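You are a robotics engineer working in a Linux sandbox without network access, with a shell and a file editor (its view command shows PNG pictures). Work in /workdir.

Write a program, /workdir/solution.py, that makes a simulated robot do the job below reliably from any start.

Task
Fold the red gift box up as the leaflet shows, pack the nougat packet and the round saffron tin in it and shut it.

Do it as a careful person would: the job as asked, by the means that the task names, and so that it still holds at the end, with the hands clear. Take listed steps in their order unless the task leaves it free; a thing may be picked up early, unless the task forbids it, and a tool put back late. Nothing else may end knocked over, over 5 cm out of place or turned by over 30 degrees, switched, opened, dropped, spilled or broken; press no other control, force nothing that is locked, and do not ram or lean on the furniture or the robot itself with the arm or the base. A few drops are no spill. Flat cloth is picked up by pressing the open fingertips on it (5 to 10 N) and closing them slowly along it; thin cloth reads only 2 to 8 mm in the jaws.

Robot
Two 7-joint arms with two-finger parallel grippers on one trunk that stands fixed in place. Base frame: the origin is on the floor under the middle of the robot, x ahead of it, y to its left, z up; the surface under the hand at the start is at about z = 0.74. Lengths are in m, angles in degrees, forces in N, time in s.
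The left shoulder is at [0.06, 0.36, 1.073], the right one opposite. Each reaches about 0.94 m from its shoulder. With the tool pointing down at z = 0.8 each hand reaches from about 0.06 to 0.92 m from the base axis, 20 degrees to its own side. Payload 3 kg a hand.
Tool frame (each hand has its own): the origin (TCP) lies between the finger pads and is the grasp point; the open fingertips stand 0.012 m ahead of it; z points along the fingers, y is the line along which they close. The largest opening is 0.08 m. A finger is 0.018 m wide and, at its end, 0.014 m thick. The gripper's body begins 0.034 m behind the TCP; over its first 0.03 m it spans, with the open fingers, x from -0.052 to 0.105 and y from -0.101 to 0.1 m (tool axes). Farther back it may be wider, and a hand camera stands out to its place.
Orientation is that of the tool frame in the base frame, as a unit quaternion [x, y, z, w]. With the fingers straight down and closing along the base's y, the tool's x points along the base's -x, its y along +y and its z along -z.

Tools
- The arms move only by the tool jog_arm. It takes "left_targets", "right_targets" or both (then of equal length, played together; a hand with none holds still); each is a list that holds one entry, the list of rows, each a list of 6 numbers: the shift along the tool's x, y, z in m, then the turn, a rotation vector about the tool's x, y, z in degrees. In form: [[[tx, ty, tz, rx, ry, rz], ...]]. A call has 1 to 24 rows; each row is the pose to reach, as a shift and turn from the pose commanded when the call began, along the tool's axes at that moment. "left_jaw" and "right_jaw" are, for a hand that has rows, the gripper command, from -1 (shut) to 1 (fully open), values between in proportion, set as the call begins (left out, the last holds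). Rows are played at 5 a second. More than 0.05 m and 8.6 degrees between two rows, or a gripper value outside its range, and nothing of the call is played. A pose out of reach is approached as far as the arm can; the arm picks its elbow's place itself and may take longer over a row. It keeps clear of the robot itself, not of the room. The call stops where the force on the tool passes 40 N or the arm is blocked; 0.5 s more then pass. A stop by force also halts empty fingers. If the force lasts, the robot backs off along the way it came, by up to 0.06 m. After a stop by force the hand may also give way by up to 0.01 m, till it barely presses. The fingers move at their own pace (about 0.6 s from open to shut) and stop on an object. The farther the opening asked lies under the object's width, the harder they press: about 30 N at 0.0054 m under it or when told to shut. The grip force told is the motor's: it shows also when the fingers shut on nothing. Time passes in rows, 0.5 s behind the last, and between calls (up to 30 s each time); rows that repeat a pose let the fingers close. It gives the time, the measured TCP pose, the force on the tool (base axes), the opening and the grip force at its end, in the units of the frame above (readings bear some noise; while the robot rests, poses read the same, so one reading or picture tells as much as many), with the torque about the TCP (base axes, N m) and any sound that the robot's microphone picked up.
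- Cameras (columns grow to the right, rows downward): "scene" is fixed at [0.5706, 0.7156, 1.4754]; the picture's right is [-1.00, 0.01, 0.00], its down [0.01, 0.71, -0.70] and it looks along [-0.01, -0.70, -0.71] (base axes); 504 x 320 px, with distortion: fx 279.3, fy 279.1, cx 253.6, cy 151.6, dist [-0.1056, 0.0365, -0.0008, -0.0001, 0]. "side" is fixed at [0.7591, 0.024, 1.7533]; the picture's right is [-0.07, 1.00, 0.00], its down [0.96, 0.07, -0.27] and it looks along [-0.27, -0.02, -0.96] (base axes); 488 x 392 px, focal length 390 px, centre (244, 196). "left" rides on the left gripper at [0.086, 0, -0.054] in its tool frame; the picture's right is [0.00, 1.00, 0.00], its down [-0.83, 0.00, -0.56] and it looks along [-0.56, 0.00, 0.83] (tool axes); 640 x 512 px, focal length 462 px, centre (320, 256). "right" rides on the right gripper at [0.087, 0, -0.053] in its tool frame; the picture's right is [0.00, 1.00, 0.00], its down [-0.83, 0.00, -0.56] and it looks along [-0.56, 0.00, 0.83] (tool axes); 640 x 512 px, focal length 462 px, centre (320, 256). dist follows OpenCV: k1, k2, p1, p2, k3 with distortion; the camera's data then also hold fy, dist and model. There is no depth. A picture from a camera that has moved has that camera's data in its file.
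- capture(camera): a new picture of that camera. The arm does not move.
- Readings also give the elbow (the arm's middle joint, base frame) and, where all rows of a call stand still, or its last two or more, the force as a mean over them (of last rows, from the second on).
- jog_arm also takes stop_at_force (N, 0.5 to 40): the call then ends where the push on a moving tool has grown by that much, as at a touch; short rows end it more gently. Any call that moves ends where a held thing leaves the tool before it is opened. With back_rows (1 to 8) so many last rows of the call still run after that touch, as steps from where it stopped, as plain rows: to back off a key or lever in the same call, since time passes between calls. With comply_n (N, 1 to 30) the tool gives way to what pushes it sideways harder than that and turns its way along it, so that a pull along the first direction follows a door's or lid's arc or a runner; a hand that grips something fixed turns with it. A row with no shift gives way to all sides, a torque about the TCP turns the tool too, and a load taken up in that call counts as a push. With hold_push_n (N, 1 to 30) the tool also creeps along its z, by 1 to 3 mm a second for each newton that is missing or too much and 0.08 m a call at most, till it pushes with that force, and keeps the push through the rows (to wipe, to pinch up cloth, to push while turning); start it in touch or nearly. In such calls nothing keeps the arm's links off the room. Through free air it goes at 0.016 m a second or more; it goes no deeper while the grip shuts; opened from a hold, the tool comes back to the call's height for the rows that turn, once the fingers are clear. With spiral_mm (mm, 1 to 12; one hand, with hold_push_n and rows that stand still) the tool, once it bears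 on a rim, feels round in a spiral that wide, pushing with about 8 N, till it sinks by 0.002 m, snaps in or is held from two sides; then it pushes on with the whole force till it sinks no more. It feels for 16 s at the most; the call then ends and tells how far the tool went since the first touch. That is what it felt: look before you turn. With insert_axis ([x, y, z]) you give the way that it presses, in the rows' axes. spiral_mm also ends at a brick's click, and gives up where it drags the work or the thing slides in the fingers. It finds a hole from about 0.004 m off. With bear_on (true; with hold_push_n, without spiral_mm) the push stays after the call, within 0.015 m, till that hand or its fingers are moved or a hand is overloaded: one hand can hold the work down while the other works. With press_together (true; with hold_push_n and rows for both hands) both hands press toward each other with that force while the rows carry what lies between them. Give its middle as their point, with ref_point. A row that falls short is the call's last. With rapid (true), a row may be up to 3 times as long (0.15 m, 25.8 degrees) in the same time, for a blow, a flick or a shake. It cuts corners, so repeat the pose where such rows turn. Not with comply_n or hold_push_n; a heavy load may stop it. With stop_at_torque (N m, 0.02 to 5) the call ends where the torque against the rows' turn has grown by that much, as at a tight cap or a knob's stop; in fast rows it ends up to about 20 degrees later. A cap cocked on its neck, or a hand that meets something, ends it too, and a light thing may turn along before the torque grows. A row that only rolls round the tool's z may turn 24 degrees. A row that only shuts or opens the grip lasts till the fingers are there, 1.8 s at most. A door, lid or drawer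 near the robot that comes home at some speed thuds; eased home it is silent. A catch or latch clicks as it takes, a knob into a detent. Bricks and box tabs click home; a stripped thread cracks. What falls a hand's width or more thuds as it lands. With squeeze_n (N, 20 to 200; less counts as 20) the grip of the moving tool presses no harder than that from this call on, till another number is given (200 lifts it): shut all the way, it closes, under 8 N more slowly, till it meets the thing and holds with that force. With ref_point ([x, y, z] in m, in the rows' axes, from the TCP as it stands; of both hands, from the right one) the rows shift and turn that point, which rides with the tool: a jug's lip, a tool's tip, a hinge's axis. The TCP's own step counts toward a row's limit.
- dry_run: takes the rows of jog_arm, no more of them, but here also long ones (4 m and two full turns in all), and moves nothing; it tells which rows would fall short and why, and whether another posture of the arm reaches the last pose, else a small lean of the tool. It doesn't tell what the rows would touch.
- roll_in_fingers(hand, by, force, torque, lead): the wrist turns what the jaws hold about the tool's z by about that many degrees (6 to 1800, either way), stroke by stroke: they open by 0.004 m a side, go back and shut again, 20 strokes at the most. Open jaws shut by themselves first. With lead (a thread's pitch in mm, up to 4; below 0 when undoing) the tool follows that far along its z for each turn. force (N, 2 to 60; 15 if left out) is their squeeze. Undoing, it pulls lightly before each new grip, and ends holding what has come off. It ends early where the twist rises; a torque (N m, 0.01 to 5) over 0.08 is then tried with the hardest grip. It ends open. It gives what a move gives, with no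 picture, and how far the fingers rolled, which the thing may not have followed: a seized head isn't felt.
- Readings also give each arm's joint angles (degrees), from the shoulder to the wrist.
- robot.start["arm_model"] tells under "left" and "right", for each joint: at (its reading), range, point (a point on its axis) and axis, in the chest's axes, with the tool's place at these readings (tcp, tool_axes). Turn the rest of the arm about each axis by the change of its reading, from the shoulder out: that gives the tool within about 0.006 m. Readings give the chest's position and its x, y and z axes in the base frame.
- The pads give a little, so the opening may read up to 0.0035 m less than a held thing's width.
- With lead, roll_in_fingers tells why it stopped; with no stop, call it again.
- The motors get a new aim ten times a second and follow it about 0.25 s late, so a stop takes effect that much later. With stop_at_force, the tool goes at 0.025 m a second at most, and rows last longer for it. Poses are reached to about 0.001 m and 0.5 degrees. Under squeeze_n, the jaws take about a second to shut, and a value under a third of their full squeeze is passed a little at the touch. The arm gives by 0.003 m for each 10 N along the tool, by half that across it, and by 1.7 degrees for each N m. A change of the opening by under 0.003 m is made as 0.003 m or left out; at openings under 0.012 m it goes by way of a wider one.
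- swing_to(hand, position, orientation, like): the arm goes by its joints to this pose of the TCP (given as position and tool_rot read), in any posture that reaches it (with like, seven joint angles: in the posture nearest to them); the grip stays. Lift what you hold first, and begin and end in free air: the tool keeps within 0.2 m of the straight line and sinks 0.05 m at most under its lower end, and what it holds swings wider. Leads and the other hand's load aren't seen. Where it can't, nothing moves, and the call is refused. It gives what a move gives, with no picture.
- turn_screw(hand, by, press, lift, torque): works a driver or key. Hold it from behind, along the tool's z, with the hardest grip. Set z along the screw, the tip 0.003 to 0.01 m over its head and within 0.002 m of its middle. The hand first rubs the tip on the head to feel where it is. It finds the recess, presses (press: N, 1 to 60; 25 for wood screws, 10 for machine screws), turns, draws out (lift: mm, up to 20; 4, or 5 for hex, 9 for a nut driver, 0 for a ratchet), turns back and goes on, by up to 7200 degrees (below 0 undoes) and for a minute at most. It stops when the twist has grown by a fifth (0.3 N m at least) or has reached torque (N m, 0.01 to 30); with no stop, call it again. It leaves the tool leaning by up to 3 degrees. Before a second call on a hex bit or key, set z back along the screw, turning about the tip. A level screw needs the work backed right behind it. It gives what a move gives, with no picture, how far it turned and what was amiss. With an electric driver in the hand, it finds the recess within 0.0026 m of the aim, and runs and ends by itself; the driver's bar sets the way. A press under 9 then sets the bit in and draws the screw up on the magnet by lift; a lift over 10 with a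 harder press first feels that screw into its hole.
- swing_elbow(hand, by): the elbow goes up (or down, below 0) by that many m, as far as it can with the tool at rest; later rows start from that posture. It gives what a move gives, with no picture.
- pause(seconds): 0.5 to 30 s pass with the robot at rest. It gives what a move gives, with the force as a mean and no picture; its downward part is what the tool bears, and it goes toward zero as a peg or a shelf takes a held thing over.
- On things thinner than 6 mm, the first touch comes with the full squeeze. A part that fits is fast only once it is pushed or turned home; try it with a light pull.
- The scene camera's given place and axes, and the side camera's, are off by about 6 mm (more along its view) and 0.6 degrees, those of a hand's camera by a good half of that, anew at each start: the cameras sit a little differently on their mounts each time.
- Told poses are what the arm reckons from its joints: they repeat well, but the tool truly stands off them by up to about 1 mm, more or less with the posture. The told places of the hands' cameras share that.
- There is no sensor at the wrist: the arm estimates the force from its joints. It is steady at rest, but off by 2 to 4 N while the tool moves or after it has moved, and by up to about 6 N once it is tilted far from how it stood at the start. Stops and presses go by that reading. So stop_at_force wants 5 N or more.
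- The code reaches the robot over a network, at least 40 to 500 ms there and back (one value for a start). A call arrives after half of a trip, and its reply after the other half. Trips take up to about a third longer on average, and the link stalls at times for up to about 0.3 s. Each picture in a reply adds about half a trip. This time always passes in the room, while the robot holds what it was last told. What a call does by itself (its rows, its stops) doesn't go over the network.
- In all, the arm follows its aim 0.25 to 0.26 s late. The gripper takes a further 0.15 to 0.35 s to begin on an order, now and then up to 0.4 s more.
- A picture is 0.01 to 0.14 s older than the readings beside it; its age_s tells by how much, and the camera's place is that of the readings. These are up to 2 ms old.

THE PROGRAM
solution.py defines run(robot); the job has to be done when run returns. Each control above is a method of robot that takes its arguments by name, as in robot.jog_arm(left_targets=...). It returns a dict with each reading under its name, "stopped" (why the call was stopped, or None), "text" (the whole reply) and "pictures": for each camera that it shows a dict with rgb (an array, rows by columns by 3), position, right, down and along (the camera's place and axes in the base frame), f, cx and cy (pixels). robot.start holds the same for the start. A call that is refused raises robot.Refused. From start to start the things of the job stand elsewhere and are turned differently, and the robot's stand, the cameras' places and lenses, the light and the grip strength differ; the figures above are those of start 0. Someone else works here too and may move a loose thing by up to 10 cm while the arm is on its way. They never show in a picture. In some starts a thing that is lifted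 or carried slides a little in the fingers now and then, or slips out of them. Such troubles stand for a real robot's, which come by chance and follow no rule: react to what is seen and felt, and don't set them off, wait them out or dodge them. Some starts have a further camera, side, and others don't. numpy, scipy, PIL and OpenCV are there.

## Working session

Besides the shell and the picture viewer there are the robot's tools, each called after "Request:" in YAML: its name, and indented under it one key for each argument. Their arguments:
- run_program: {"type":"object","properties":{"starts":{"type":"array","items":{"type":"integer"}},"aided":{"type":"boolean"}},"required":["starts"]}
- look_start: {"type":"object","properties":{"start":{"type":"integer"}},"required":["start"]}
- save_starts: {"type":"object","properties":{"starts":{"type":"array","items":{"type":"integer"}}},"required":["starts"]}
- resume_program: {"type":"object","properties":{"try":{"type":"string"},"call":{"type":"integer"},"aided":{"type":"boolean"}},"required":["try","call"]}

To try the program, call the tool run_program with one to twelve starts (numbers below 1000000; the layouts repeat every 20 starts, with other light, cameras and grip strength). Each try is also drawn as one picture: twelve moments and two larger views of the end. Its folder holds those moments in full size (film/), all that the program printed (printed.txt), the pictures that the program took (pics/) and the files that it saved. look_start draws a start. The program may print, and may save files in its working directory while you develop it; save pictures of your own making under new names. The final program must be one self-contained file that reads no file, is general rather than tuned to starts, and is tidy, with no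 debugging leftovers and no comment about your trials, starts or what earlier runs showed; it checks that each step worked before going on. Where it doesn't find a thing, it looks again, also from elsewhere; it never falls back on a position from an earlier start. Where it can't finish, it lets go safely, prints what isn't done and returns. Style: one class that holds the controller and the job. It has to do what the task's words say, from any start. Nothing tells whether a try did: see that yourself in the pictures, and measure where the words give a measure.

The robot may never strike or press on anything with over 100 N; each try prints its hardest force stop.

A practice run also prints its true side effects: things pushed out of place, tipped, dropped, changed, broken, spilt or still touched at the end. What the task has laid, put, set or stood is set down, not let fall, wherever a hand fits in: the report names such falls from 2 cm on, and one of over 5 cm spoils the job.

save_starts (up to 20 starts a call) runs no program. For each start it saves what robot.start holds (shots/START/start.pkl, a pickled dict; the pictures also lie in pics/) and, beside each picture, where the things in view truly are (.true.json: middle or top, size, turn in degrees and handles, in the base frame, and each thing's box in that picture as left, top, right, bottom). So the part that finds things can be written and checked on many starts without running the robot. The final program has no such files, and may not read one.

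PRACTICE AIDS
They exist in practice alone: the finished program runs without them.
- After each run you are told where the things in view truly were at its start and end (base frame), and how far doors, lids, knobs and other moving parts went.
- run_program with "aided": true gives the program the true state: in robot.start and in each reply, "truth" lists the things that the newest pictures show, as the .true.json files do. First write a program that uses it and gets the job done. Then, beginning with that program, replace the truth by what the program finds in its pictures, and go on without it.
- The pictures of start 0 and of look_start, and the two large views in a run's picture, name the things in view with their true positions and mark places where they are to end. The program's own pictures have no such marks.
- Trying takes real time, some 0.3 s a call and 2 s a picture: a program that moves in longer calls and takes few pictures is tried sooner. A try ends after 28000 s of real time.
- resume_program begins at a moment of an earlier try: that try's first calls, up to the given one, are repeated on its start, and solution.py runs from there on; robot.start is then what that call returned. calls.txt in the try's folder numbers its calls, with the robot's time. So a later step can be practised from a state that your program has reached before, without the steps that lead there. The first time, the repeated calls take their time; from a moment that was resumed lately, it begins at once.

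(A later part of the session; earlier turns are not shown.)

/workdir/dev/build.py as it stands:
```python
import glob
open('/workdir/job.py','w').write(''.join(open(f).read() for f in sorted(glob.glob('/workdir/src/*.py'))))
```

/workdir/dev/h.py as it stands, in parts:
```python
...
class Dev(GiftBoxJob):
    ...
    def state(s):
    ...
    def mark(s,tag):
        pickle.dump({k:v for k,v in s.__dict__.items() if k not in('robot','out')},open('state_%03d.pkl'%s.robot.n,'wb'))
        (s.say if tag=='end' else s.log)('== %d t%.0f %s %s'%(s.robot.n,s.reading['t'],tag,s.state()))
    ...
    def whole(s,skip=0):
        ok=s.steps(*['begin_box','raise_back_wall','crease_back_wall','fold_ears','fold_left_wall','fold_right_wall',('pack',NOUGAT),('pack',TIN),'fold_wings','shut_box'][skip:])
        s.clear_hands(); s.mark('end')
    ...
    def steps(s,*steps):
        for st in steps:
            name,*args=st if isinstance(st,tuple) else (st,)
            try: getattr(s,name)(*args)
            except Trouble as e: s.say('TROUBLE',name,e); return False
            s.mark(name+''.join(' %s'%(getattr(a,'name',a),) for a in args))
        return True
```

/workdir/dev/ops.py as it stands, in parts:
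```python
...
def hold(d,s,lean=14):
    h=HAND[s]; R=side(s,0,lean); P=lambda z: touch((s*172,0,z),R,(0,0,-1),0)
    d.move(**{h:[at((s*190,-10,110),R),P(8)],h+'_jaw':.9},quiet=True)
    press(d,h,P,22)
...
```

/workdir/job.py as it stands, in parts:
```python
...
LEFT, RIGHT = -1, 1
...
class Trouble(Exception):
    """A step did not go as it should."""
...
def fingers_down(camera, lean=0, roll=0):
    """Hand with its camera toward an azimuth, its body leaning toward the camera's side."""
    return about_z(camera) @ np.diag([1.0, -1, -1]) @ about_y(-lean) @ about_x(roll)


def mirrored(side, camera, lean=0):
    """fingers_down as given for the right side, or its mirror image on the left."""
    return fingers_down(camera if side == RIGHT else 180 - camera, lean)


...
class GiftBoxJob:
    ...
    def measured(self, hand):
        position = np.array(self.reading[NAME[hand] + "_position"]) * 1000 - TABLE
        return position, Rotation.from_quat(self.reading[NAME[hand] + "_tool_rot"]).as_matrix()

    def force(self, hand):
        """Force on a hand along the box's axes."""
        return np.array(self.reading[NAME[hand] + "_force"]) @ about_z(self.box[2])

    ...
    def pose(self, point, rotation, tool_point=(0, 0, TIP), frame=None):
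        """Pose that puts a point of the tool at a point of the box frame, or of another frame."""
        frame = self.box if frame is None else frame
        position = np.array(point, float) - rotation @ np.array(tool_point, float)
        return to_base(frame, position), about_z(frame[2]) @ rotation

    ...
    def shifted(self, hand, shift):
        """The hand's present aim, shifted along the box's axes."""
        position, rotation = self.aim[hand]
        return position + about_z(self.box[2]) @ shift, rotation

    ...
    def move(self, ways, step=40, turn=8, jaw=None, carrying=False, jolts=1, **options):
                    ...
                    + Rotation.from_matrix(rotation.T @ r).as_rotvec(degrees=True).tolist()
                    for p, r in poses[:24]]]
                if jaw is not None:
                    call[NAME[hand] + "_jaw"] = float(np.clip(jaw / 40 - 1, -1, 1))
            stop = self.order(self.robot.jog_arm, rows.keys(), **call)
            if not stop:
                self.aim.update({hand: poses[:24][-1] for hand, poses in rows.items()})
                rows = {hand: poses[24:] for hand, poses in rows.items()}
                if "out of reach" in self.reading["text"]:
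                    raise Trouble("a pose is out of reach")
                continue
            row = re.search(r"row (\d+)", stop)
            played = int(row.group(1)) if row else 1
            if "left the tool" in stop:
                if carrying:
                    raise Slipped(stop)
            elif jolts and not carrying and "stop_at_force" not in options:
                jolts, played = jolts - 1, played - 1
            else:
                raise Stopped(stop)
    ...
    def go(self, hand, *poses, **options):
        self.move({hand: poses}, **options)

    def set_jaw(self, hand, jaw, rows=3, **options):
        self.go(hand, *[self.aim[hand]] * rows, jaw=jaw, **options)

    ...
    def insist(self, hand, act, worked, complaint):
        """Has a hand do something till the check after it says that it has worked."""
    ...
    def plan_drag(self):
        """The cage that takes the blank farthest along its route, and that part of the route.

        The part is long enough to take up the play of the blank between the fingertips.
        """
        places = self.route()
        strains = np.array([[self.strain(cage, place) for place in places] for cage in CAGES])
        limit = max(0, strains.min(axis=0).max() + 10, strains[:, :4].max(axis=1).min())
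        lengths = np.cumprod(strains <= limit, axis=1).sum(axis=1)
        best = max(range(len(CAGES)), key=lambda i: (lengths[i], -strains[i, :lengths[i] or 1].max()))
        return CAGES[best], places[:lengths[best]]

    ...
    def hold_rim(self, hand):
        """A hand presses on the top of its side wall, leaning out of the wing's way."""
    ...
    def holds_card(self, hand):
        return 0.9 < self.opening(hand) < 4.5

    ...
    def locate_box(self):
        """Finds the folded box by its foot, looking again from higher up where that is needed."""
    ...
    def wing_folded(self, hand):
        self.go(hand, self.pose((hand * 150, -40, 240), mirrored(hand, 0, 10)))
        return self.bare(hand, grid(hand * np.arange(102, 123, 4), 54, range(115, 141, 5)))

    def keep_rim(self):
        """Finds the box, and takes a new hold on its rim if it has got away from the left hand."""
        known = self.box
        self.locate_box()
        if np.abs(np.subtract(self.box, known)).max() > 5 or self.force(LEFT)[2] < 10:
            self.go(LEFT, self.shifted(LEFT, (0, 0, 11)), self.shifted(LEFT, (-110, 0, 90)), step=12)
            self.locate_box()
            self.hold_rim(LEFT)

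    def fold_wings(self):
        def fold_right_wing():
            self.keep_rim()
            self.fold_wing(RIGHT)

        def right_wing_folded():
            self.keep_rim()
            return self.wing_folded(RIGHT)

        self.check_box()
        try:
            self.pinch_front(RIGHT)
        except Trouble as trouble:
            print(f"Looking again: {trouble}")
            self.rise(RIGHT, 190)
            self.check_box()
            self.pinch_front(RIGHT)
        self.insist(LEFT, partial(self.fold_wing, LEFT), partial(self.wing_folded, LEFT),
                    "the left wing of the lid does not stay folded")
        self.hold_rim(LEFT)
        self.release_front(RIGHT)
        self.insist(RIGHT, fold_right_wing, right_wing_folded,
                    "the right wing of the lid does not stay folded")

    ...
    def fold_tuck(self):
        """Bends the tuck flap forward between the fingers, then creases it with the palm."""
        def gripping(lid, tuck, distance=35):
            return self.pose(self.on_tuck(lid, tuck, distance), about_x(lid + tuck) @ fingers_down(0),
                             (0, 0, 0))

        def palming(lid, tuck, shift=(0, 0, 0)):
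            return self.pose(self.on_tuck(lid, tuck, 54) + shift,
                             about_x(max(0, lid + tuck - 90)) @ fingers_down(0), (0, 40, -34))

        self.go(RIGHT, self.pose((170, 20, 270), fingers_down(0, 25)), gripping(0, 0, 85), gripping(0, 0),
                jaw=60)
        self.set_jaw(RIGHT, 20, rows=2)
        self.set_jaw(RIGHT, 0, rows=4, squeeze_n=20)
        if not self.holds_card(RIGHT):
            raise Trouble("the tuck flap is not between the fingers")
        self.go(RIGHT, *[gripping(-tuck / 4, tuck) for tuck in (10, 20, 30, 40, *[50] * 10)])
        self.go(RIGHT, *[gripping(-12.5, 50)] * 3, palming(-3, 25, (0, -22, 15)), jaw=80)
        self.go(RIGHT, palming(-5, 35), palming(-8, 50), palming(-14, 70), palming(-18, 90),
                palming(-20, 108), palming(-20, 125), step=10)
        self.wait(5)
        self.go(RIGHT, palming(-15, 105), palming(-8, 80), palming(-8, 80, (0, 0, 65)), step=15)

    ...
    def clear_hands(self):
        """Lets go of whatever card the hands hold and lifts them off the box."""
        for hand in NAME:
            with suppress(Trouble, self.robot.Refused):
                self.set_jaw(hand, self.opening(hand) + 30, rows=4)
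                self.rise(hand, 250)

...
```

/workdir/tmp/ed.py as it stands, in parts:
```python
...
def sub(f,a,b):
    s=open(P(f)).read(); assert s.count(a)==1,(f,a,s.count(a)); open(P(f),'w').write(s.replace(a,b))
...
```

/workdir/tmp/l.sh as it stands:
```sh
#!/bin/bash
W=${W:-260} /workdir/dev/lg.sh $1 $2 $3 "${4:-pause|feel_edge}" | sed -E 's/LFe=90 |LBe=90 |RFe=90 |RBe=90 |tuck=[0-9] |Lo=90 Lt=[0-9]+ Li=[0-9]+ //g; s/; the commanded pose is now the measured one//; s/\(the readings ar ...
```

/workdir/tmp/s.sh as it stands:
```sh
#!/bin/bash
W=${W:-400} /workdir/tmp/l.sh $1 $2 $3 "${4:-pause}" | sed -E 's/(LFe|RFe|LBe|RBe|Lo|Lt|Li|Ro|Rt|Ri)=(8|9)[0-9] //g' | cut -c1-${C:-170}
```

View /workdir/runs/124_start331/film.png

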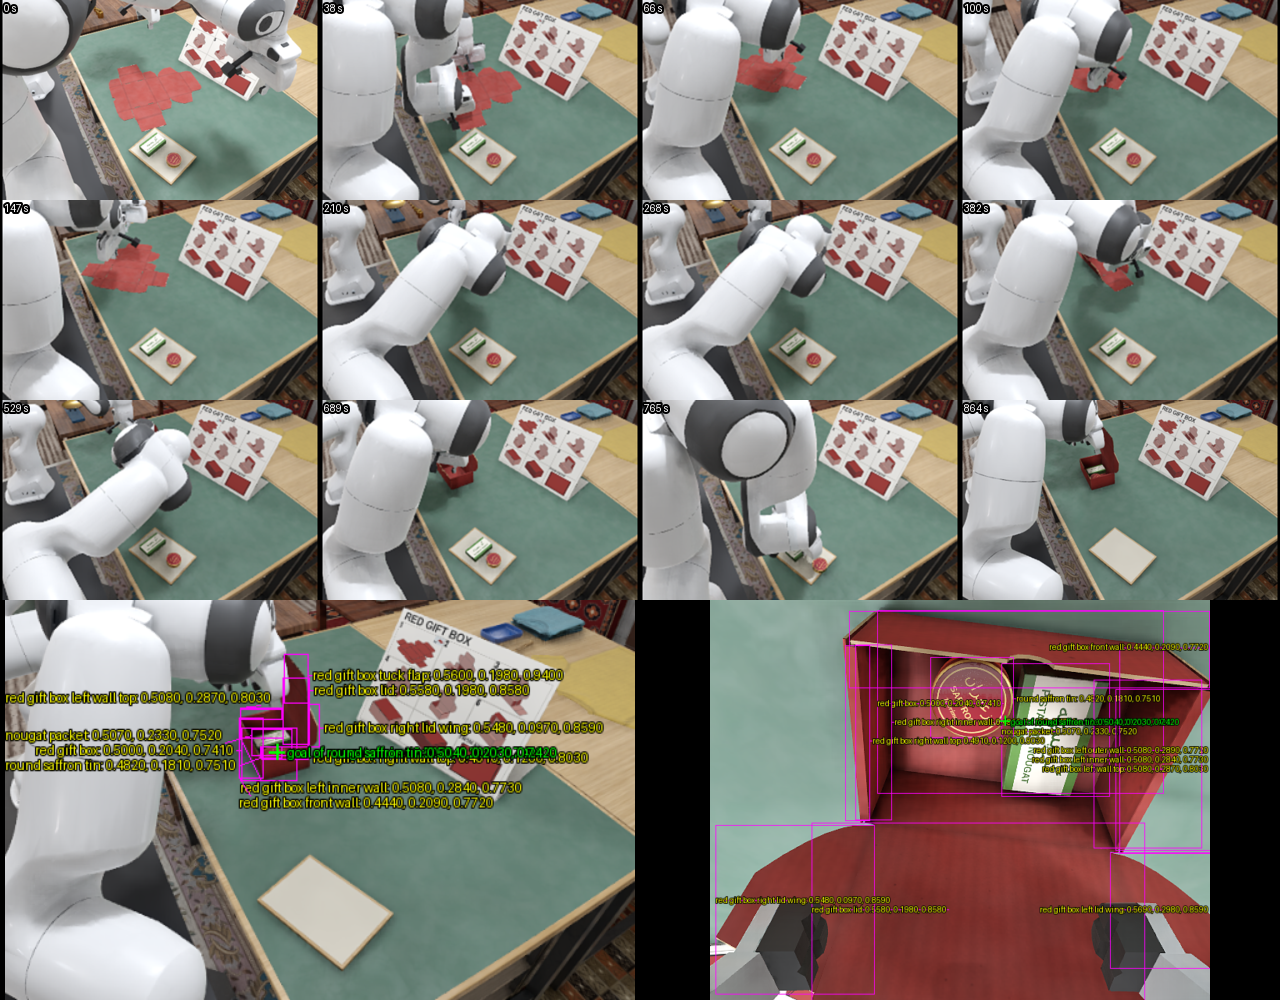

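```bash
cd /workdir; cat > tmp/e1.py <<'EOF'
from ed import *
sub('b_move','''                if "out of reach" in self.reading["text"]:
                    raise Trouble("a pose is out of reach")
''','''                if "out of reach" in self.reading["text"]:
                    self.aim.update({hand: self.measured(hand) for hand in rows})
                    raise Trouble("a pose is out of reach")
''')
EOF
cat tmp/ed.py; cd tmp; python e1.py; cd ..; python dev/build.py; grep -n -A3 '"out of reach"' job.py
cat > solution.py <<'EOF'
import sys; sys.path.insert(0,"/workdir")
from dev.h import *
class T(Dev):
    a=b=0
    def put_gift(s,g):
        if not s.a:
            s.a=1; home=s.aim[LEFT]; R=mirrored(LEFT,0,22)
            s.go(LEFT,s.pose((-130,-25,30),R),jaw=0)
            s.go(LEFT,s.pose((-68,-25,30),R),step=5)
            s.go(LEFT,s.pose((-130,-25,30),R),home); s.set_jaw(LEFT,28)
            s.say('pushed',s.state())
        return super().put_gift(g)
    def box_in_place(s):
        r=super().box_in_place(); s.say('in place',r); return r
    def fold_wing(s,hand):
        if hand==RIGHT and not s.b:
            s.b=1; home=s.aim[LEFT]; R=fingers_down(0)
            s.go(LEFT,s.shifted(LEFT,(0,0,20)))
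            s.go(RIGHT,s.pose((110,-110,130),R),s.pose((70,-85,25),R),jaw=0)
            s.go(RIGHT,s.pose((70,-45,25),R),step=5)
            s.go(RIGHT,s.pose((70,-85,25),R),s.pose((150,-70,150),R))
            with suppress(Stopped): s.go(LEFT,home,step=3)
            s.say('pushed',s.state())
        return super().fold_wing(hand)
def run(robot): T(robot,resume=(123,331,422)).whole(7)
EOF
```

```text
def P(f): return '/workdir/src/'+f+('' if f.endswith('.py') else '.py')
def sub(f,a,b):
    s=open(P(f)).read(); assert s.count(a)==1,(f,a,s.count(a)); open(P(f),'w').write(s.replace(a,b))
def between(f,a,b,new):
    s=open(P(f)).read(); i=s.index(a); j=s.index(b,i) if b else len(s); open(P(f),'w').write(s[:i]+new+s[j:])
260:                if "out of reach" in self.reading["text"]:
261-                    self.aim.update({hand: self.measured(hand) for hand in rows})
262-                    raise Trouble("a pose is out of reach")
263-                continue
```

Request:
resume_program:
  try: "123_start331"
  call: 422
  aided: true

```text
start 331: the program ran to its end; ended at 1050 s after 141 calls; force stops 0; side effects: none; picture: runs/125_start331/film.png
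truly, at the start (base frame, m): red gift box middle [0.454, 0.089, 0.741], turned -99.0 degrees; nougat packet middle [0.375, -0.197, 0.759], turned 15.0 degrees; red gift box inside top [0.458, 0.089, 0.742], turned -99.0 degrees; round saffron tin middle [0.407, -0.289, 0.758], turned 27.0 degrees; red gift box left back ear middle [0.555, 0.183, 0.741], turned to 0.0 degrees (shut 90.0, open 0.0); red gift box left outer wall middle [0.472, 0.205, 0.741], turned to -0.0 degrees (shut 90.0, open 0.0); red gift box left wall top middle [0.477, 0.238, 0.741], turned to 0.0 degrees (shut 90.0, open 0.0); red gift box left lid wing middle [0.642, 0.162, 0.741], turned to 0.0 degrees (shut 90.0, open 0.0); red gift box left inner wall middle [0.482, 0.27, 0.741], turned to 0.0 degrees (shut 90.0, open 0.0); red gift box back wall middle [0.54, 0.076, 0.741], turned to -0.0 degrees (shut 90.0, open 0.0); red gift box lid middle [0.625, 0.063, 0.741], turned to 0.0 degrees (shut 90.0, open 0.0); red gift box left front ear middle [0.387, 0.209, 0.741], turned to -0.0 degrees (shut 90.0, open 0.0); red gift box front wall middle [0.369, 0.103, 0.741], turned to 0.0 degrees (shut 90.0, open 0.0); red gift box tuck flap middle [0.707, 0.05, 0.741], turned to -0.0 degrees (shut 90.0, open 0.0); red gift box right back ear middle [0.522, -0.031, 0.741], turned to 0.0 degrees (shut 90.0, open 0.0); red gift box right lid wing middle [0.611, -0.037, 0.741], turned to 0.0 degrees (shut 90.0, open 0.0)
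truly, at the end (base frame, m): red gift box middle [0.552, 0.228, 0.741], turned -64.0 degrees; nougat packet middle [0.537, 0.255, 0.752], turned 25.0 degrees; red gift box inside top [0.555, 0.23, 0.742], turned -64.0 degrees; round saffron tin middle [0.544, 0.196, 0.751], turned 52.0 degrees; red gift box tuck flap middle [0.584, 0.244, 0.935], turned to 37.2 degrees (shut 90.0, open 0.0); red gift box lid middle [0.601, 0.252, 0.858], turned to 0.5 degrees (shut 90.0, open 0.0); red gift box left lid wing middle [0.546, 0.31, 0.859], turned to 92.7 degrees (shut 90.0, open 0.0); red gift box right lid wing middle [0.637, 0.159, 0.859], turned to 18.6 degrees (shut 90.0, open 0.0); red gift box left wall top middle [0.515, 0.303, 0.803], turned to 89.4 degrees (shut 90.0, open 0.0); red gift box right wall top middle [0.588, 0.153, 0.803], turned to 89.6 degrees (shut 90.0, open 0.0); red gift box left front ear middle [0.487, 0.29, 0.77], turned to 89.9 degrees (shut 90.0, open 0.0); red gift box back wall middle [0.602, 0.252, 0.772], turned to 90.6 degrees (shut 90.0, open 0.0); red gift box left outer wall middle [0.514, 0.305, 0.772], turned to 89.6 degrees (shut 90.0, open 0.0); red gift box left inner wall middle [0.517, 0.301, 0.773], turned to 89.9 degrees (shut 90.0, open 0.0); red gift box front wall middle [0.501, 0.204, 0.772], turned to 90.0 degrees (shut 90.0, open 0.0); red gift box right inner wall middle [0.587, 0.155, 0.773], turned to 89.8 degrees (shut 90.0, open 0.0)
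truly, parts that move: red gift box left back ear turns from 90 (shut) to 0 (open) degrees: 0 at the start, 0 to 91.1 on the way, 89.6 at the end; red gift box left outer wall turns from 90 (shut) to 0 (open) degrees: -0 at the start, -0 to 90.5 on the way, 89.6 at the end; red gift box left wall top turns from 90 (shut) to 0 (open) degrees: 0 at the start, 0 to 90.5 on the way, 89.4 at the end; red gift box left lid wing turns from 90 (shut) to 0 (open) degrees: 0 at the start, 0 to 160.2 on the way, 92.7 at the end; red gift box left inner wall turns from 90 (shut) to 0 (open) degrees: 0 at the start, 0 to 90.2 on the way, 89.9 at the end; red gift box back wall turns from 90 (shut) to 0 (open) degrees: -0 at the start, -0 to 91.2 on the way, 90.6 at the end; red gift box lid turns from 90 (shut) to 0 (open) degrees: 0 at the start, -15.3 to 23.9 on the way, 0.5 at the end; red gift box left front ear turns from 90 (shut) to 0 (open) degrees: -0 at the start, -0 to 90 on the way, 89.9 at the end
pushed [+45 -15 -7] F=90 B=90 RFe=90 LBe=90 RBe=90 Lo=90 Lt=89 Li=90 Ro=90 Rt=89 Ri=90 nou[15 -7 12] rou[531 -80  53] 
in place False
Looking again: the box is no longer where it was
STOP 447 ['set_down:1129', 'pack:1156'] stopped in row 2 (right hand): the force on the tool changed by as much as was asked; the 
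in place True
pushed [-2 +24 +11] F=90 B=89 LFe=90 RFe=90 LBe=90 RBe=90 Lo=90 Lt=89 Li=90 Ro=90 Rt=89 Ri=90 Lw=93 nou[-32  24  12] rou[26 24 11] 
TROUBLE shut_box the tuck flap is not between the fingers
== 563 t1050 end [+2 +44 +14] F=90 B=91 tuck=37 LFe=90 RFe=90 LBe=90 RBe=90 Lo=90 Lt=89 Li=90 Ro=90 Rt=90 Ri=90 Lw=93 Rw=19 nou[-27  35  12] rou[32 30 11]
```

```bash
cd /workdir; C=200 tmp/s.sh 125_331 439 460; echo ...; C=200 tmp/s.sh 125_331 508 570
```

```text
#439 pack:1153 l p[-134 -25 41] F[1 0 2] w0 [+1 -1 -0] nou[-29 4 12] rou[531 -80 53]
#440 pack:1153 l p[-73 -25 41] F[0 1 2] w0 [+45 -15 -7] nou[15 -7 12] rou[531 -80 53]
#441 pack:1153 l p[-166 -71 130] F[0 1 0] w0
#442 pack:1153 l p[-166 -70 130] F[-1 0 1] w28 pushed [+45 -15 -7] nou[15 -7 12] rou[531 -80 53]
#443 put_gift:1066 r p[29 -14 109] F[0 -2 2] w50 [+45 -15 -7] nou[15 -7 12] rou[29 -12 101]tilt3
#445 box_in_place:1090 left fit 30 [481.7 216.1 -96.4] [+46 -1 -1] F= in place False
#446 put_gift:1068 r p[532 -82 61] F[-1 -1 1] w50 [+45 -15 -7] nou[15 -7 12] rou[532 -80 53]
#447 set_down:1129 r p[531 -81 25] F[0 0 2] w50 >> stopped in row 2 (right hand): the force on the tool changed by as much as was asked; the commanded pose now lies on the row's line, as far along as 
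#448 set_down:1130 r p[531 -82 25] F[0 0 1] w56 [+45 -15 -7] nou[15 -7 12] rou[531 -80 18]
#449 rise:323 r p[532 -82 190] F[-1 -1 0] w56
#450 locate_box:1080 r p[105 -88 148] F[0 -1 1] w56
#452 locate_box:1081 right match 0.74 fit 67 [476.3 170.8 -96.3] [+1 -0 -1] F=9
#453 move_box:1095 r p[201 -62 213] F[-1 0 0] w56 [+1 -0 -1] nou[-30 4 12] rou[491 -8 18]
#454 rise:323 l p[-202 -80 270] F[0 1 0] w28
#455 move_box:1097 l p[-170 -70 270] F[0 1 2] w28
#456 pinch_front:694 l p[-44 -65 50] F[1 0 1] w40
#457 pinch_front:696 l p[-45 -57 50] F[2 -1 2] w16
#458 pinch_front:697 l p[-45 -57 50] F[1 1 1] w8
#459 pinch_front:698 l p[-45 -57 50] F[1 1 1] w2 [-0 -0 +0] nou[-30 4 12] rou[491 -8 18]
#460 pinch_front:699 l p[-45 -57 50] F[0 0 7] w2
...
#508 swing set_elbow:300 l p[-240 -20 157] F[2 1 1] w48
#509 fold_wing:1176 l p[-128 108 121] F[1 0 1] w48
#510 fold_wing:1177 l p[-70 54 121] F[-1 0 2] w48 [+1 -3 +0] lid=-4 Lw=130 nou[-29 2 12] rou[27 -8 11]
#511 fold_wing:1180 l p[-69 40 121] F[-1 -2 1] w32 [+1 -3 +0] Lw=127 nou[-29 2 12] rou[27 -8 11]
#512 fold_wing:1180 l p[-69 45 121] F[0 -1 1] w20 [+1 -3 +0] Lw=142 nou[-29 2 12] rou[27 -8 11]
#513 fold_wing:1180 l p[-69 51 121] F[0 -1 2] w10 [+1 -3 +0] Lw=160 nou[-29 2 12] rou[27 -8 11]
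#515 fold_wing:1182 l p[-115 46 131] F[1 0 1] w40 [+1 -3 +0] Lw=93 nou[-29 2 12] rou[27 -8 11]
#516 fold_wing:1183 l p[-179 19 177] F[0 -2 0] w40 [+1 -3 +0] Lw=93 nou[-29 2 12] rou[27 -8 11]
#517 wing_folded:1186 l p[-152 -41 252] F[0 1 1] w40
#519 bare:468 left shows card 0.00 mat 1.00 edge 0.00
#520 hold_rim:674 l p[-149 -30 137] F[0 -1 1] w29
#521 hold_rim:676 l p[-87 -30 89] F[0 1 0] w29
#522 press:307 l p[-86 -30 78] F[0 0 13] w29
#523 press:307 l p[-86 -30 78] F[1 0 20] w29 [+1 -3 +0] Lw=93 nou[-29 2 12] rou[27 -8 11]
#524 release_front:704 r p[170 -72 131] F[-2 -1 0] w28 (idle l F[0 1 18])
#525 locate_box:1080 r p[106 -87 148] F[-1 1 0] w28 (idle l F[0 0 20])
#527 locate_box:1081 right match 0.76 fit 67 [488.5 211.1 -88.9] [+1 -1 -0] F=9
#528 fold_right_wing:1201 l p[-86 -27 93] F[1 -2 1] w29 [+1 -1 -0] Lw=93 nou[-29 5 12] rou[28 -6 11]
#529 fold_right_wing:1201 r p[70 -87 38] F[-1 -1 1] w0
#530 fold_right_wing:1201 r p[69 -47 38] F[-2 -1 1] w0 [-2 +24 +11] Lw=93 nou[-32 24 12] rou[26 24 11]
#531 fold_right_wing:1201 r p[150 -73 162] F[-1 0 -1] w0
#532 fold_right_wing:1201 l p[-87 -27 77] F[1 0 18] w29 pushed [-2 +24 +11] Lw=93 nou[-32 24 12] rou[26 24 11]
#533 fold_wing:1174 r p[240 -22 158] F[-2 1 -2] w48 (idle l F[-1 -1 16])
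#534 swing set_elbow:300 r p[239 -21 158] F[-2 2 -1] w48
#535 fold_wing:1176 r p[128 106 122] F[-3 1 -2] w48 (idle l F[0 1 15])
#536 fold_wing:1177 r p[73 54 124] F[6 3 0] w49 (idle l F[-6 -3 17]) [-6 +29 +14 tilt1] lid=20 Lw=93 Rw=42 nou[-37 26 13]tilt1 rou[21 30 13]tilt1
#537 fold_wing:1180 r p[74 44 124] F[8 9 2] w33 (idle l F[-6 -4 17]) [-8 +19 +10 tilt2] lid=24 Lw=100 Rw=38 nou[-37 20 14]tilt2 rou[20 19 15]tilt2
#538 fold_wing:1180 r p[74 49 124] F[8 7 2] w23 (idle l F[-7 -5 17]) [-8 +19 +10 tilt2] lid=24 Lw=101 Rw=38 nou[-37 20 14]tilt2 rou[20 19 14]tilt2
#539 fold_wing:1180 r p[74 55 124] F[10 8 2] w16 (idle l F[-8 -4 17]) [-9 +21 +11 tilt1] lid=23 Lw=101 Rw=34 nou[-39 20 13]tilt1 rou[19 21 13]tilt1
#541 fold_wing:1182 r p[114 43 132] F[-2 1 -2] w40 (idle l F[-4 -3 15]) [-9 +19 +11] lid=24 Lw=93 Rw=23 nou[-39 19 12] rou[20 19 11]
#542 fold_wing:1183 r p[179 18 178] F[-3 2 -3] w40 (idle l F[-5 -3 15]) [-9 +19 +11] lid=11 Lw=93 Rw=19 nou[-39 19 12] rou[20 19 11]
#543 locate_box:1080 r p[105 -87 148] F[1 -1 2] w40 (idle l F[-2 -2 17]) [-9 +19 +11] lid=11 Lw=93 Rw=19 nou[-39 19 12] rou[21 20 11]
#545 locate_box:1081 right match 0.72 fit 63 [508.5 221.2 -77.7] [+1 -2 -0] F=9
#546 keep_rim:1194 l p[-195 -32 163] F[1 -1 1] w29 [+2 -1 -0] lid=11 Lw=93 Rw=19 nou[-28 4 12] rou[30 -6 11]
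#547 locate_box:1080 r p[104 -87 148] F[-1 -1 1] w40
#549 locate_box:1081 right match 0.70 fit 67 [508.4 220.7 -77.6] [+2 -1 -0] F=9
#550 hold_rim:674 l p[-151 -31 137] F[1 0 0] w29 [+2 -1 -0] lid=11 Lw=93 Rw=19 nou[-28 5 12] rou[29 -6 11]
#551 hold_rim:676 l p[-87 -31 89] F[0 1 1] w29
#552 press:307 l p[-87 -30 78] F[1 0 12] w29
#553 press:307 l p[-87 -30 78] F[1 0 23] w29 [+2 -1 -0] lid=11 Lw=93 Rw=19 nou[-28 5 12] rou[29 -6 11]
#554 wing_folded:1186 r p[152 -43 254] F[-1 -2 0] w40 (idle l F[1 1 22])
#556 bare:468 right shows card 0.00 mat 1.00 edge 0.00
#557 fold_tuck:1238 r p[9 53 211] F[-1 -2 3] w60 (idle l F[1 0 24]) [+2 -1 -0] F=90 B=87 tuck=68 Lw=93 Rw=19 nou[-28 5 12] rou[29 -6 11]
#558 fold_tuck:1240 r p[9 53 211] F[0 -2 3] w20 (idle l F[1 0 23]) [+2 -1 -0] F=90 B=87 lid=-11 tuck=74 Lw=93 Rw=19 nou[-28 6 12] rou[29 -6 11]
#559 fold_tuck:1241 r p[9 53 211] F[-2 -1 2] w0 (idle l F[1 0 24]) [+1 -1 -0] F=90 B=86 lid=-15 tuck=76 Lw=93 Rw=19 nou[-28 6 12] rou[29 -6 11] TROUBLE shut_box the tuck flap is not between the finger
#560 clear_hands:1363 l p[-87 -30 78] F[2 -1 2] w59 [+2 +44 +14] lid=4 tuck=62 Lw=93 Rw=19 nou[-27 35 12] rou[32 30 11]
#561 rise:323 l p[-88 -30 250] F[0 1 1] w59 [+2 +44 +14] lid=3 tuck=62 Lw=93 Rw=19 nou[-27 35 12] rou[32 30 11]
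#562 clear_hands:1363 r p[9 54 211] F[-1 -1 1] w30 [+2 +44 +14] lid=7 tuck=56 Lw=93 Rw=19 nou[-27 35 12] rou[32 30 11]
#563 rise:323 r p[9 54 251] F[0 -1 1] w30 [+2 +44 +14] tuck=37 Lw=93 Rw=19 nou[-27 35 12] rou[32 30 11]
```

```bash
cd /workdir; cat > tmp/e1.py <<'EOF'
from ed import *
sub('i_lid','''        """Finds the box, and takes a new hold on its rim if it has got away from the left hand."""
        known = self.box
        self.locate_box()
        if np.abs(np.subtract(self.box, known)).max() > 5 or self.force(LEFT)[2] < 10:
            self.go(LEFT, self.shifted(LEFT, (0, 0, 11)), self.shifted(LEFT, (-110, 0, 90)), step=12)
            self.locate_box()
            self.hold_rim(LEFT)
''','''        """Whether the left hand's hold has kept the box in place; if not, it takes a new hold."""
        known = self.box
        self.locate_box()
        kept = np.abs(np.subtract(self.box, known)).max() < 5 and self.force(LEFT)[2] > 10
        if not kept:
            self.go(LEFT, self.shifted(LEFT, (0, 0, 11)), self.shifted(LEFT, (-110, 0, 90)), step=12)
            self.locate_box()
            self.hold_rim(LEFT)
        return kept
''')
sub('i_lid','''        def fold_right_wing():
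            self.keep_rim()
            self.fold_wing(RIGHT)

        def right_wing_folded():
            self.keep_rim()
            return self.wing_folded(RIGHT)

''','')
sub('i_lid','''        self.insist(RIGHT, fold_right_wing, right_wing_folded,
''','''        self.keep_rim()
        self.insist(RIGHT, partial(self.fold_wing, RIGHT),
                    lambda: self.keep_rim() and self.wing_folded(RIGHT),
''')
sub('i_lid','''gripping(0, 0, 85), gripping(0, 0),
                jaw=60)
        self.set_jaw(RIGHT, 20, rows=2)
        self.set_jaw(RIGHT, 0, rows=4, squeeze_n=20)
        if not self.holds_card(RIGHT):
            raise Trouble("the tuck flap is not between the fingers")
        self.go(RIGHT, *[gripping(-tuck / 4, tuck) for tuck in (10, 20, 30, 40, *[50] * 10)])
        self.go(RIGHT, *[gripping(-12.5, 50)] * 3, palming''','''gripping(0, 0, 85), gripping(0, 0),
                jaw=80)
        self.set_jaw(RIGHT, 20)
        self.set_jaw(RIGHT, 0, rows=4, squeeze_n=20)
        if self.holds_card(RIGHT):
            self.go(RIGHT, *[gripping(-tuck / 4, tuck) for tuck in (10, 20, 30, 40, *[50] * 10)])
        self.go(RIGHT, *[self.aim[RIGHT]] * 3, palming''')
sub('i_lid','''        """Bends the tuck flap forward between the fingers, then creases it with the palm."""
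''','''        """Bends the tuck flap forward between the fingers, then creases it with the palm.

        A flap that already leans too far forward for the fingers is left to the palm.
        """
''')
EOF
cd tmp; python e1.py; cd ..; python dev/build.py; awk '{ if (length($0)>110) print FILENAME": "FNR }' job.py
ls runs/125_start331; grep -n "^==" runs/125_start331/log.txt
cat > solution.py <<'EOF'
import sys; sys.path.insert(0,"/workdir")
from dev.h import *
class T(Dev):
    def rest(s):
        s.insist(RIGHT, partial(s.fold_wing, RIGHT), lambda: s.keep_rim() and s.wing_folded(RIGHT), "wing")
def run(robot):
    import glob
    n=max(int(f[-7:-4]) for f in glob.glob('/workdir/runs/125_start331/state_*.pkl') if int(f[-7:-4])<530)
    s=T(robot,resume=(125,331,n),at=532,box=(488.5,211.1,-88.9))
    s.aim[LEFT]=(s.aim[LEFT][0]-(0,0,7),s.aim[LEFT][1])
    s.steps('rest','shut_box'); s.clear_hands(); s.mark('end')
EOF
```

```text
calls.txt
film
film.png
log.txt
pics
printed.txt
solution.py
state_498.pkl
state_556.pkl
state_563.pkl
123:== 498 t925 pack saffron tin [+1 -1 -1] F=90 B=90 LFe=90 RFe=90 LBe=90 RBe=90 Lo=90 Lt=89 Li=90 Ro=90 Rt=89 Ri=90 nou[-29   3  12] rou[28 -7 11] 
215:== 556 t1034 fold_wings [+2 -1 -0] F=90 B=91 lid=11 LFe=90 RFe=90 LBe=90 RBe=90 Lo=90 Lt=90 Li=90 Ro=90 Rt=90 Ri=90 Lw=93 Rw=19 nou[-28   5  12] rou[29 -6 11] 
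231:== 563 t1050 end [+2 +44 +14] F=90 B=91 tuck=37 LFe=90 RFe=90 LBe=90 RBe=90 Lo=90 Lt=89 Li=90 Ro=90 Rt=90 Ri=90 Lw=93 Rw=19 nou[-27  35  12] rou[32 30 11] 
```

Request:
resume_program:
  try: "125_start331"
  call: 110
  aided: true

```text
start 331: the program ran to its end; ended at 207 s after 20 calls; force stops 0; side effects: none; picture: runs/126_start331/film.png
truly, at the start (base frame, m): red gift box middle [0.454, 0.089, 0.741], turned -99.0 degrees; nougat packet middle [0.375, -0.197, 0.759], turned 15.0 degrees; red gift box inside top [0.458, 0.089, 0.742], turned -99.0 degrees; round saffron tin middle [0.407, -0.289, 0.758], turned 27.0 degrees; red gift box left back ear middle [0.555, 0.183, 0.741], turned to 0.0 degrees (shut 90.0, open 0.0); red gift box left outer wall middle [0.472, 0.205, 0.741], turned to -0.0 degrees (shut 90.0, open 0.0); red gift box left wall top middle [0.477, 0.238, 0.741], turned to 0.0 degrees (shut 90.0, open 0.0); red gift box left lid wing middle [0.642, 0.162, 0.741], turned to 0.0 degrees (shut 90.0, open 0.0); red gift box left inner wall middle [0.482, 0.27, 0.741], turned to 0.0 degrees (shut 90.0, open 0.0); red gift box back wall middle [0.54, 0.076, 0.741], turned to -0.0 degrees (shut 90.0, open 0.0); red gift box lid middle [0.625, 0.063, 0.741], turned to 0.0 degrees (shut 90.0, open 0.0); red gift box left front ear middle [0.387, 0.209, 0.741], turned to -0.0 degrees (shut 90.0, open 0.0); red gift box front wall middle [0.369, 0.103, 0.741], turned to 0.0 degrees (shut 90.0, open 0.0); red gift box tuck flap middle [0.707, 0.05, 0.741], turned to -0.0 degrees (shut 90.0, open 0.0); red gift box right back ear middle [0.522, -0.031, 0.741], turned to 0.0 degrees (shut 90.0, open 0.0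); red gift box right lid wing middle [0.611, -0.037, 0.741], turned to 0.0 degrees (shut 90.0, open 0.0)
truly, at the end (base frame, m): red gift box middle [0.453, 0.248, 0.741], turned -42.0 degrees; nougat packet middle [0.375, -0.197, 0.759], turned 15.0 degrees; red gift box inside top [0.455, 0.251, 0.742], turned -42.0 degrees; round saffron tin middle [0.407, -0.289, 0.758], turned 27.0 degrees; red gift box back wall middle [0.51, 0.313, 0.741], turned to -0.0 degrees (shut 90.0, open 0.0); red gift box left back ear middle [0.429, 0.383, 0.741], turned to 0.0 degrees (shut 90.0, open 0.0); red gift box right back ear middle [0.59, 0.239, 0.741], turned to 0.0 degrees (shut 90.0, open 0.0); red gift box left outer wall middle [0.365, 0.325, 0.741], turned to 0.0 degrees (shut 90.0, open 0.0); red gift box right outer wall middle [0.54, 0.17, 0.741], turned to 0.0 degrees (shut 90.0, open 0.0); red gift box front wall middle [0.395, 0.183, 0.741], turned to 0.0 degrees (shut 90.0, open 0.0); red gift box lid middle [0.568, 0.377, 0.741], turned to 0.0 degrees (shut 90.0, open 0.0); red gift box right front ear middle [0.476, 0.112, 0.741], turned to 0.1 degrees (shut 90.0, open 0.0); red gift box left wall top middle [0.34, 0.348, 0.741], turned to 0.0 degrees (shut 90.0, open 0.0); red gift box right wall top middle [0.565, 0.147, 0.741], turned to 0.0 degrees (shut 90.0, open 0.0); red gift box left lid wing middle [0.493, 0.444, 0.741], turned to 0.1 degrees (shut 90.0, open 0.0); red gift box right lid wing middle [0.644, 0.31, 0.741], turned to 0.0 degrees (shut 90.0, open 0.0)
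truly, parts that move: red gift box left back ear turns from 90 (shut) to 0 (open) degrees: 0 at the start, 0 to 0 on the way, 0 at the end; red gift box left outer wall turns from 90 (shut) to 0 (open) degrees: -0 at the start, -0 to -0 on the way, 0 at the end; red gift box left wall top turns from 90 (shut) to 0 (open) degrees: 0 at the start, 0 to 0 on the way, 0 at the end; red gift box left lid wing turns from 90 (shut) to 0 (open) degrees: 0 at the start, 0 to 0.1 on the way, 0.1 at the end; red gift box left inner wall turns from 90 (shut) to 0 (open) degrees: 0 at the start, 0 to 0 on the way, 0 at the end; red gift box back wall turns from 90 (shut) to 0 (open) degrees: -0 at the start, -0 to -0 on the way, -0 at the end; red gift box lid turns from 90 (shut) to 0 (open) degrees: 0 at the start, 0 to 0 on the way, 0 at the end; red gift box left front ear turns from 90 (shut) to 0 (open) degrees: -0 at the start, -0 to -0 on the way, 0 at the end
TROUBLE rest the box is not to be seen
== 552 t206 end [-27 +80 +89] nou[361 312  19] rou[409 397  18]
```

Request:
resume_program:
  try: "125_start331"
  call: 532
  aided: true

```text
start 331: the program ran to its end; ended at 1160 s after 82 calls; force stops 0; side effects: none; picture: runs/127_start331/film.png
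truly, at the start (base frame, m): red gift box middle [0.454, 0.089, 0.741], turned -99.0 degrees; nougat packet middle [0.375, -0.197, 0.759], turned 15.0 degrees; red gift box inside top [0.458, 0.089, 0.742], turned -99.0 degrees; round saffron tin middle [0.407, -0.289, 0.758], turned 27.0 degrees; red gift box left back ear middle [0.555, 0.183, 0.741], turned to 0.0 degrees (shut 90.0, open 0.0); red gift box left outer wall middle [0.472, 0.205, 0.741], turned to -0.0 degrees (shut 90.0, open 0.0); red gift box left wall top middle [0.477, 0.238, 0.741], turned to 0.0 degrees (shut 90.0, open 0.0); red gift box left lid wing middle [0.642, 0.162, 0.741], turned to 0.0 degrees (shut 90.0, open 0.0); red gift box left inner wall middle [0.482, 0.27, 0.741], turned to 0.0 degrees (shut 90.0, open 0.0); red gift box back wall middle [0.54, 0.076, 0.741], turned to -0.0 degrees (shut 90.0, open 0.0); red gift box lid middle [0.625, 0.063, 0.741], turned to 0.0 degrees (shut 90.0, open 0.0); red gift box left front ear middle [0.387, 0.209, 0.741], turned to -0.0 degrees (shut 90.0, open 0.0); red gift box front wall middle [0.369, 0.103, 0.741], turned to 0.0 degrees (shut 90.0, open 0.0); red gift box tuck flap middle [0.707, 0.05, 0.741], turned to -0.0 degrees (shut 90.0, open 0.0); red gift box right back ear middle [0.522, -0.031, 0.741], turned to 0.0 degrees (shut 90.0, open 0.0); red gift box right lid wing middle [0.611, -0.037, 0.741], turned to 0.0 degrees (shut 90.0, open 0.0)
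truly, at the end (base frame, m): red gift box middle [0.502, 0.219, 0.741], turned -79.0 degrees; round saffron tin middle [0.502, 0.19, 0.751], turned 39.0 degrees; red gift box left wall top middle [0.485, 0.301, 0.803], turned to 89.1 degrees (shut 90.0, open 0.0); red gift box right wall top middle [0.518, 0.137, 0.803], turned to 89.4 degrees (shut 90.0, open 0.0); red gift box left lid wing middle [0.486, 0.294, 0.778], turned to 92.7 degrees (shut 90.0, open 0.0); red gift box left outer wall middle [0.485, 0.303, 0.772], turned to 89.6 degrees (shut 90.0, open 0.0); red gift box left inner wall middle [0.486, 0.298, 0.773], turned to 90.2 degrees (shut 90.0, open 0.0); red gift box lid middle [0.502, 0.219, 0.801], turned to 91.1 degrees (shut 90.0, open 0.0); red gift box right lid wing middle [0.517, 0.144, 0.778], turned to 92.3 degrees (shut 90.0, open 0.0); red gift box right outer wall middle [0.519, 0.134, 0.772], turned to 89.6 degrees (shut 90.0, open 0.0); red gift box right inner wall middle [0.518, 0.139, 0.773], turned to 89.9 degrees (shut 90.0, open 0.0); red gift box right back ear middle [0.549, 0.143, 0.77], turned to 89.5 degrees (shut 90.0, open 0.0); red gift box front wall middle [0.447, 0.207, 0.772], turned to 89.4 degrees (shut 90.0, open 0.0); red gift box tuck flap middle [0.449, 0.208, 0.771], turned to 88.5 degrees (shut 90.0, open 0.0); red gift box back wall middle [0.556, 0.23, 0.772], turned to 91.0 degrees (shut 90.0, open 0.0); gift board middle [0.39, -0.24, 0.744], turned 19.0 degrees
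truly, parts that move: red gift box left back ear turns from 90 (shut) to 0 (open) degrees: 0 at the start, 0 to 90.7 on the way, 90.7 at the end; red gift box left outer wall turns from 90 (shut) to 0 (open) degrees: -0 at the start, -0 to 90.5 on the way, 89.6 at the end; red gift box left wall top turns from 90 (shut) to 0 (open) degrees: 0 at the start, 0 to 90.2 on the way, 89.1 at the end; red gift box left lid wing turns from 90 (shut) to 0 (open) degrees: 0 at the start, 0 to 160.2 on the way, 92.7 at the end; red gift box left inner wall turns from 90 (shut) to 0 (open) degrees: 0 at the start, 0 to 90.2 on the way, 90.2 at the end; red gift box back wall turns from 90 (shut) to 0 (open) degrees: -0 at the start, -0 to 91.2 on the way, 91 at the end; red gift box lid turns from 90 (shut) to 0 (open) degrees: 0 at the start, -21.8 to 91.5 on the way, 91.1 at the end; red gift box left front ear turns from 90 (shut) to 0 (open) degrees: -0 at the start, -0 to 90.3 on the way, 90.3 at the end
== 614 t1160 end [+1 -1 -1] F=89 B=91 lid=91 tuck=88 LFe=90 RFe=90 LBe=91 RBe=90 Lo=90 Lt=89 Li=90 Ro=90 Rt=89 Ri=90 Lw=93 Rw=92 nou[-27   7  12] rou[29 -7 11]
```

```bash
cd /workdir; C=200 tmp/s.sh 127_331 532 640 | sed -E 's/nou\[.*//'
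```

```text
#533 fold_wing:1174 r p[239 -20 157] F[-2 1 -2] w48 (idle l F[1 -1 17]) [-2 +24 +11] Lw=93 
#534 swing set_elbow:300 r p[239 -19 157] F[-3 2 -1] w48
#535 fold_wing:1176 r p[130 108 120] F[-3 2 -2] w48 (idle l F[0 -1 19])
#536 fold_wing:1177 r p[75 57 122] F[8 4 1] w49 (idle l F[-7 -4 18]) [-7 +30 +15 tilt1] lid=17 Lw=93 Rw=41 
#537 fold_wing:1180 r p[75 46 122] F[7 7 3] w34 (idle l F[-7 -4 14]) [-9 +20 +11 tilt1] lid=23 Lw=98 Rw=39 
#538 fold_wing:1180 r p[75 51 121] F[7 7 2] w24 (idle l F[-7 -4 14]) [-9 +20 +11 tilt1] lid=23 Lw=99 Rw=39 
#539 fold_wing:1180 r p[76 58 122] F[8 8 2] w14 (idle l F[-7 -4 15]) [-11 +21 +12 tilt1] lid=23 Lw=100 Rw=32 
#541 fold_wing:1182 r p[115 47 131] F[-3 2 -2] w40 (idle l F[-4 -1 14]) [-10 +20 +11] lid=11 Lw=93 Rw=23 
#542 fold_wing:1183 r p[180 20 176] F[-2 1 -1] w40 (idle l F[-6 -1 13]) [-10 +20 +11] lid=10 Lw=93 Rw=20 
#543 locate_box:1080 r p[105 -85 147] F[-1 0 1] w40 (idle l F[-3 -1 16]) [-10 +20 +11] lid=10 Lw=93 Rw=20 
#545 locate_box:1081 right match 0.72 fit 62 [508.7 221.9 -77.2] [+1 -1 -1] F=9
#546 keep_rim:1195 l p[-194 -30 163] F[1 1 2] w29 [+2 -1 +0] lid=10 Lw=93 Rw=20 
#547 locate_box:1080 r p[105 -85 146] F[-1 -1 0] w40
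#549 locate_box:1081 right match 0.74 fit 67 [508.6 221.5 -77.1] [+1 -1 +0] F=9
#550 hold_rim:674 l p[-150 -30 140] F[0 -2 1] w29 [+1 -1 +0] lid=10 Lw=93 Rw=20 
#551 hold_rim:676 l p[-86 -31 91] F[1 0 3] w29
#552 press:307 l p[-87 -31 78] F[0 0 2] w29
#553 press:307 l p[-87 -31 78] F[1 -1 23] w29
#554 fold_wing:1174 r p[240 -20 156] F[-2 2 -2] w48 (idle l F[0 1 25])
#555 swing set_elbow:300 r p[240 -20 155] F[-2 2 -3] w48
#556 fold_wing:1176 r p[130 108 120] F[-3 0 -2] w48 (idle l F[-1 0 24])
#557 fold_wing:1177 r p[70 54 120] F[-1 -1 -2] w48 (idle l F[-1 0 24]) [+1 -1 +0] lid=3 Lw=93 Rw=138 
#558 fold_wing:1180 r p[70 41 120] F[-2 0 -2] w32 (idle l F[-1 0 24]) [+1 -1 +0] lid=4 Lw=93 Rw=132 
#559 fold_wing:1180 r p[70 46 121] F[-2 0 -2] w22 (idle l F[-1 0 24]) [+1 -1 +0] lid=3 Lw=93 Rw=142 
#560 fold_wing:1180 r p[69 51 120] F[-2 0 -2] w10 (idle l F[-1 0 24]) [+1 -1 +0] lid=3 Lw=93 Rw=162 
#562 fold_wing:1182 r p[116 46 131] F[-3 1 -4] w40 (idle l F[-1 0 24]) [+1 -1 +0] lid=7 Lw=93 Rw=92 
#563 fold_wing:1183 r p[180 20 176] F[-2 2 -3] w40 (idle l F[-2 0 22]) [+1 -1 +0] lid=7 Lw=93 Rw=92 
#564 locate_box:1080 r p[106 -84 147] F[0 0 1] w40 (idle l F[-1 0 23])
#566 locate_box:1081 right match 0.74 fit 67 [508.9 221.3 -76.9] [+1 -1 -0] F=9
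#567 wing_folded:1186 r p[153 -39 252] F[-1 0 0] w40 (idle l F[-2 -1 23]) [+1 -1 -0] lid=7 Lw=93 Rw=92 
#569 bare:468 right [+1 -1 -0] lid=7 Lw=93 Rw=92 
#570 fold_tuck:1237 r p[10 57 209] F[-1 -1 1] w80 (idle l F[-2 0 24])
#571 fold_tuck:1239 r p[10 56 208] F[0 0 1] w20 (idle l F[-2 0 24]) [+1 -1 -0] lid=5 tuck=-3 Lw=93 Rw=92 
#572 fold_tuck:1240 r p[10 57 208] F[1 -1 3] w2 (idle l F[-2 0 24]) [+1 -1 -0] Lw=93 Rw=92 
#573 fold_tuck:1242 r p[10 58 199] F[1 -1 6] w2 (idle l F[-2 0 24]) [+1 -1 -0] F=90 B=88 lid=-9 tuck=48 Lw=93 Rw=92 
#574 fold_tuck:1243 r p[10 60 204] F[0 0 1] w80 (idle l F[-2 0 24]) [+1 -1 -0] tuck=10 Lw=93 Rw=92 
#575 fold_tuck:1244 r p[10 89 130] F[0 -2 3] w80 (idle l F[-1 1 23]) [+1 -1 -0] F=90 B=86 lid=-22 tuck=124 Lw=93 Rw=92 
#577 fold_tuck:1247 r p[10 60 219] F[-1 0 2] w80 (idle l F[-1 0 23]) [+1 -1 -0] lid=-7 tuck=71 Lw=93 Rw=92 
#578 tuck_folded:1251 r p[10 70 247] F[-1 0 1] w58 (idle l F[-2 0 24]) [+1 -1 -0] lid=-7 tuck=71 Lw=93 Rw=92 
#580 tuck_folded:1253 right shows card 1.00 mat 0.00 edge 0.00
#581 close_lid:1271 r p[13 79 239] F[0 -1 0] w58 (idle l F[-2 1 23])
#582 close_lid:1272 r p[13 78 178] F[1 0 2] w58 (idle l F[-2 1 24]) [+1 -1 -0] lid=-8 tuck=103 Lw=93 Rw=92 
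#583 close_lid:1273 r p[12 64 177] F[-2 0 1] w30 (idle l F[-2 1 23]) [+1 -1 -0] lid=-9 tuck=110 Lw=93 Rw=92 
#584 close_lid:1274 r p[10 31 165] F[0 0 2] w30 (idle l F[-2 1 23]) [+1 -1 -0] lid=5 tuck=122 Lw=93 Rw=92 
#585 stop_pressing:683 l p[-116 -30 187] F[2 -2 0] w29 [+1 -0 -0] lid=5 tuck=122 Lw=93 Rw=92 
#586 close_lid:1276 r p[10 -36 98] F[0 -1 3] w30 [+1 -3 -0] lid=64 tuck=127 Lw=93 Rw=92 
#587 close_lid:1277 r p[10 -40 99] F[-1 -1 3] w31 [+2 -3 -0] lid=69 tuck=113 Lw=93 Rw=92 
#588 close_lid:1278 r p[10 -46 96] F[0 0 2] w46 [+1 -7 -1] lid=73 tuck=102 Lw=93 Rw=92 
#589 close_lid:1279 r p[10 -49 78] F[0 0 3] w46 [+1 -7 -1] lid=88 tuck=92 Lw=93 Rw=92 
#590 close_lid:1280 r p[10 -49 137] F[0 -1 0] w46
#591 rise:323 r p[10 -49 240] F[-1 -1 2] w0
#592 locate_box:1080 r p[105 -85 147] F[-1 0 0] w0
#594 locate_box:1081 right match 0.73 fit 67 [502.9 219.8 -78.2] [+1 -1 +0] F=8
#595 is_shut:1307 r p[123 -75 192] F[-1 0 0] w80 [+1 -1 +0] lid=88 tuck=92 Lw=93 Rw=92 
#597 is_shut:1308 right shows card 0.00 mat 1.00 edge 0.00 shows card 0.00 mat 1.00 edge 0.00
#598 press_lid_home:1298 r p[10 -35 86] F[0 -1 1] w0
#599 press:307 r p[10 -35 73] F[1 -2 4] w0 [+1 -1 +0] lid=91 tuck=88 Lw=93 Rw=92 
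#600 press:307 r p[10 -35 73] F[1 -1 10] w0 [+1 -1 +0] lid=92 tuck=88 Lw=93 Rw=92 
#601 press:307 r p[10 -35 73] F[3 -3 14] w0
#603 press_lid_home:1301 r p[10 -36 140] F[-1 0 0] w0 [+1 -1 -1] lid=91 tuck=88 Lw=93 Rw=92 
#604 rise:323 r p[11 -35 240] F[0 -1 0] w0
#605 locate_box:1080 r p[105 -85 147] F[-2 -1 0] w0
#607 locate_box:1081 right match 0.77 fit 67 [502.4 220.1 -78.2] [+1 -1 -1] F=8
#608 is_shut:1307 r p[123 -75 192] F[-1 0 0] w80
#610 is_shut:1308 right shows card 0.00 mat 1.00 edge 0.00 shows card 0.00 mat 1.00 edge 0.00
#611 clear_hands:1361 l p[-115 -26 187] F[1 0 1] w59
#612 rise:323 l p[-115 -25 253] F[0 -1 2] w59
#613 clear_hands:1361 r p[123 -75 191] F[0 0 1] w80
#614 rise:323 r p[124 -75 250] F[-1 0 0] w80
```

```bash
cd /workdir; cp job.py solution.py; cp job.py tmp/job_128.py; cp -r src src_128; awk '{ if (length($0)>110) print FILENAME": "FNR }' solution.py; python -m pyflakes solution.py 2>&1 | head; python -c "import solution"
```

```text
python3.13: No module named pyflakes
```

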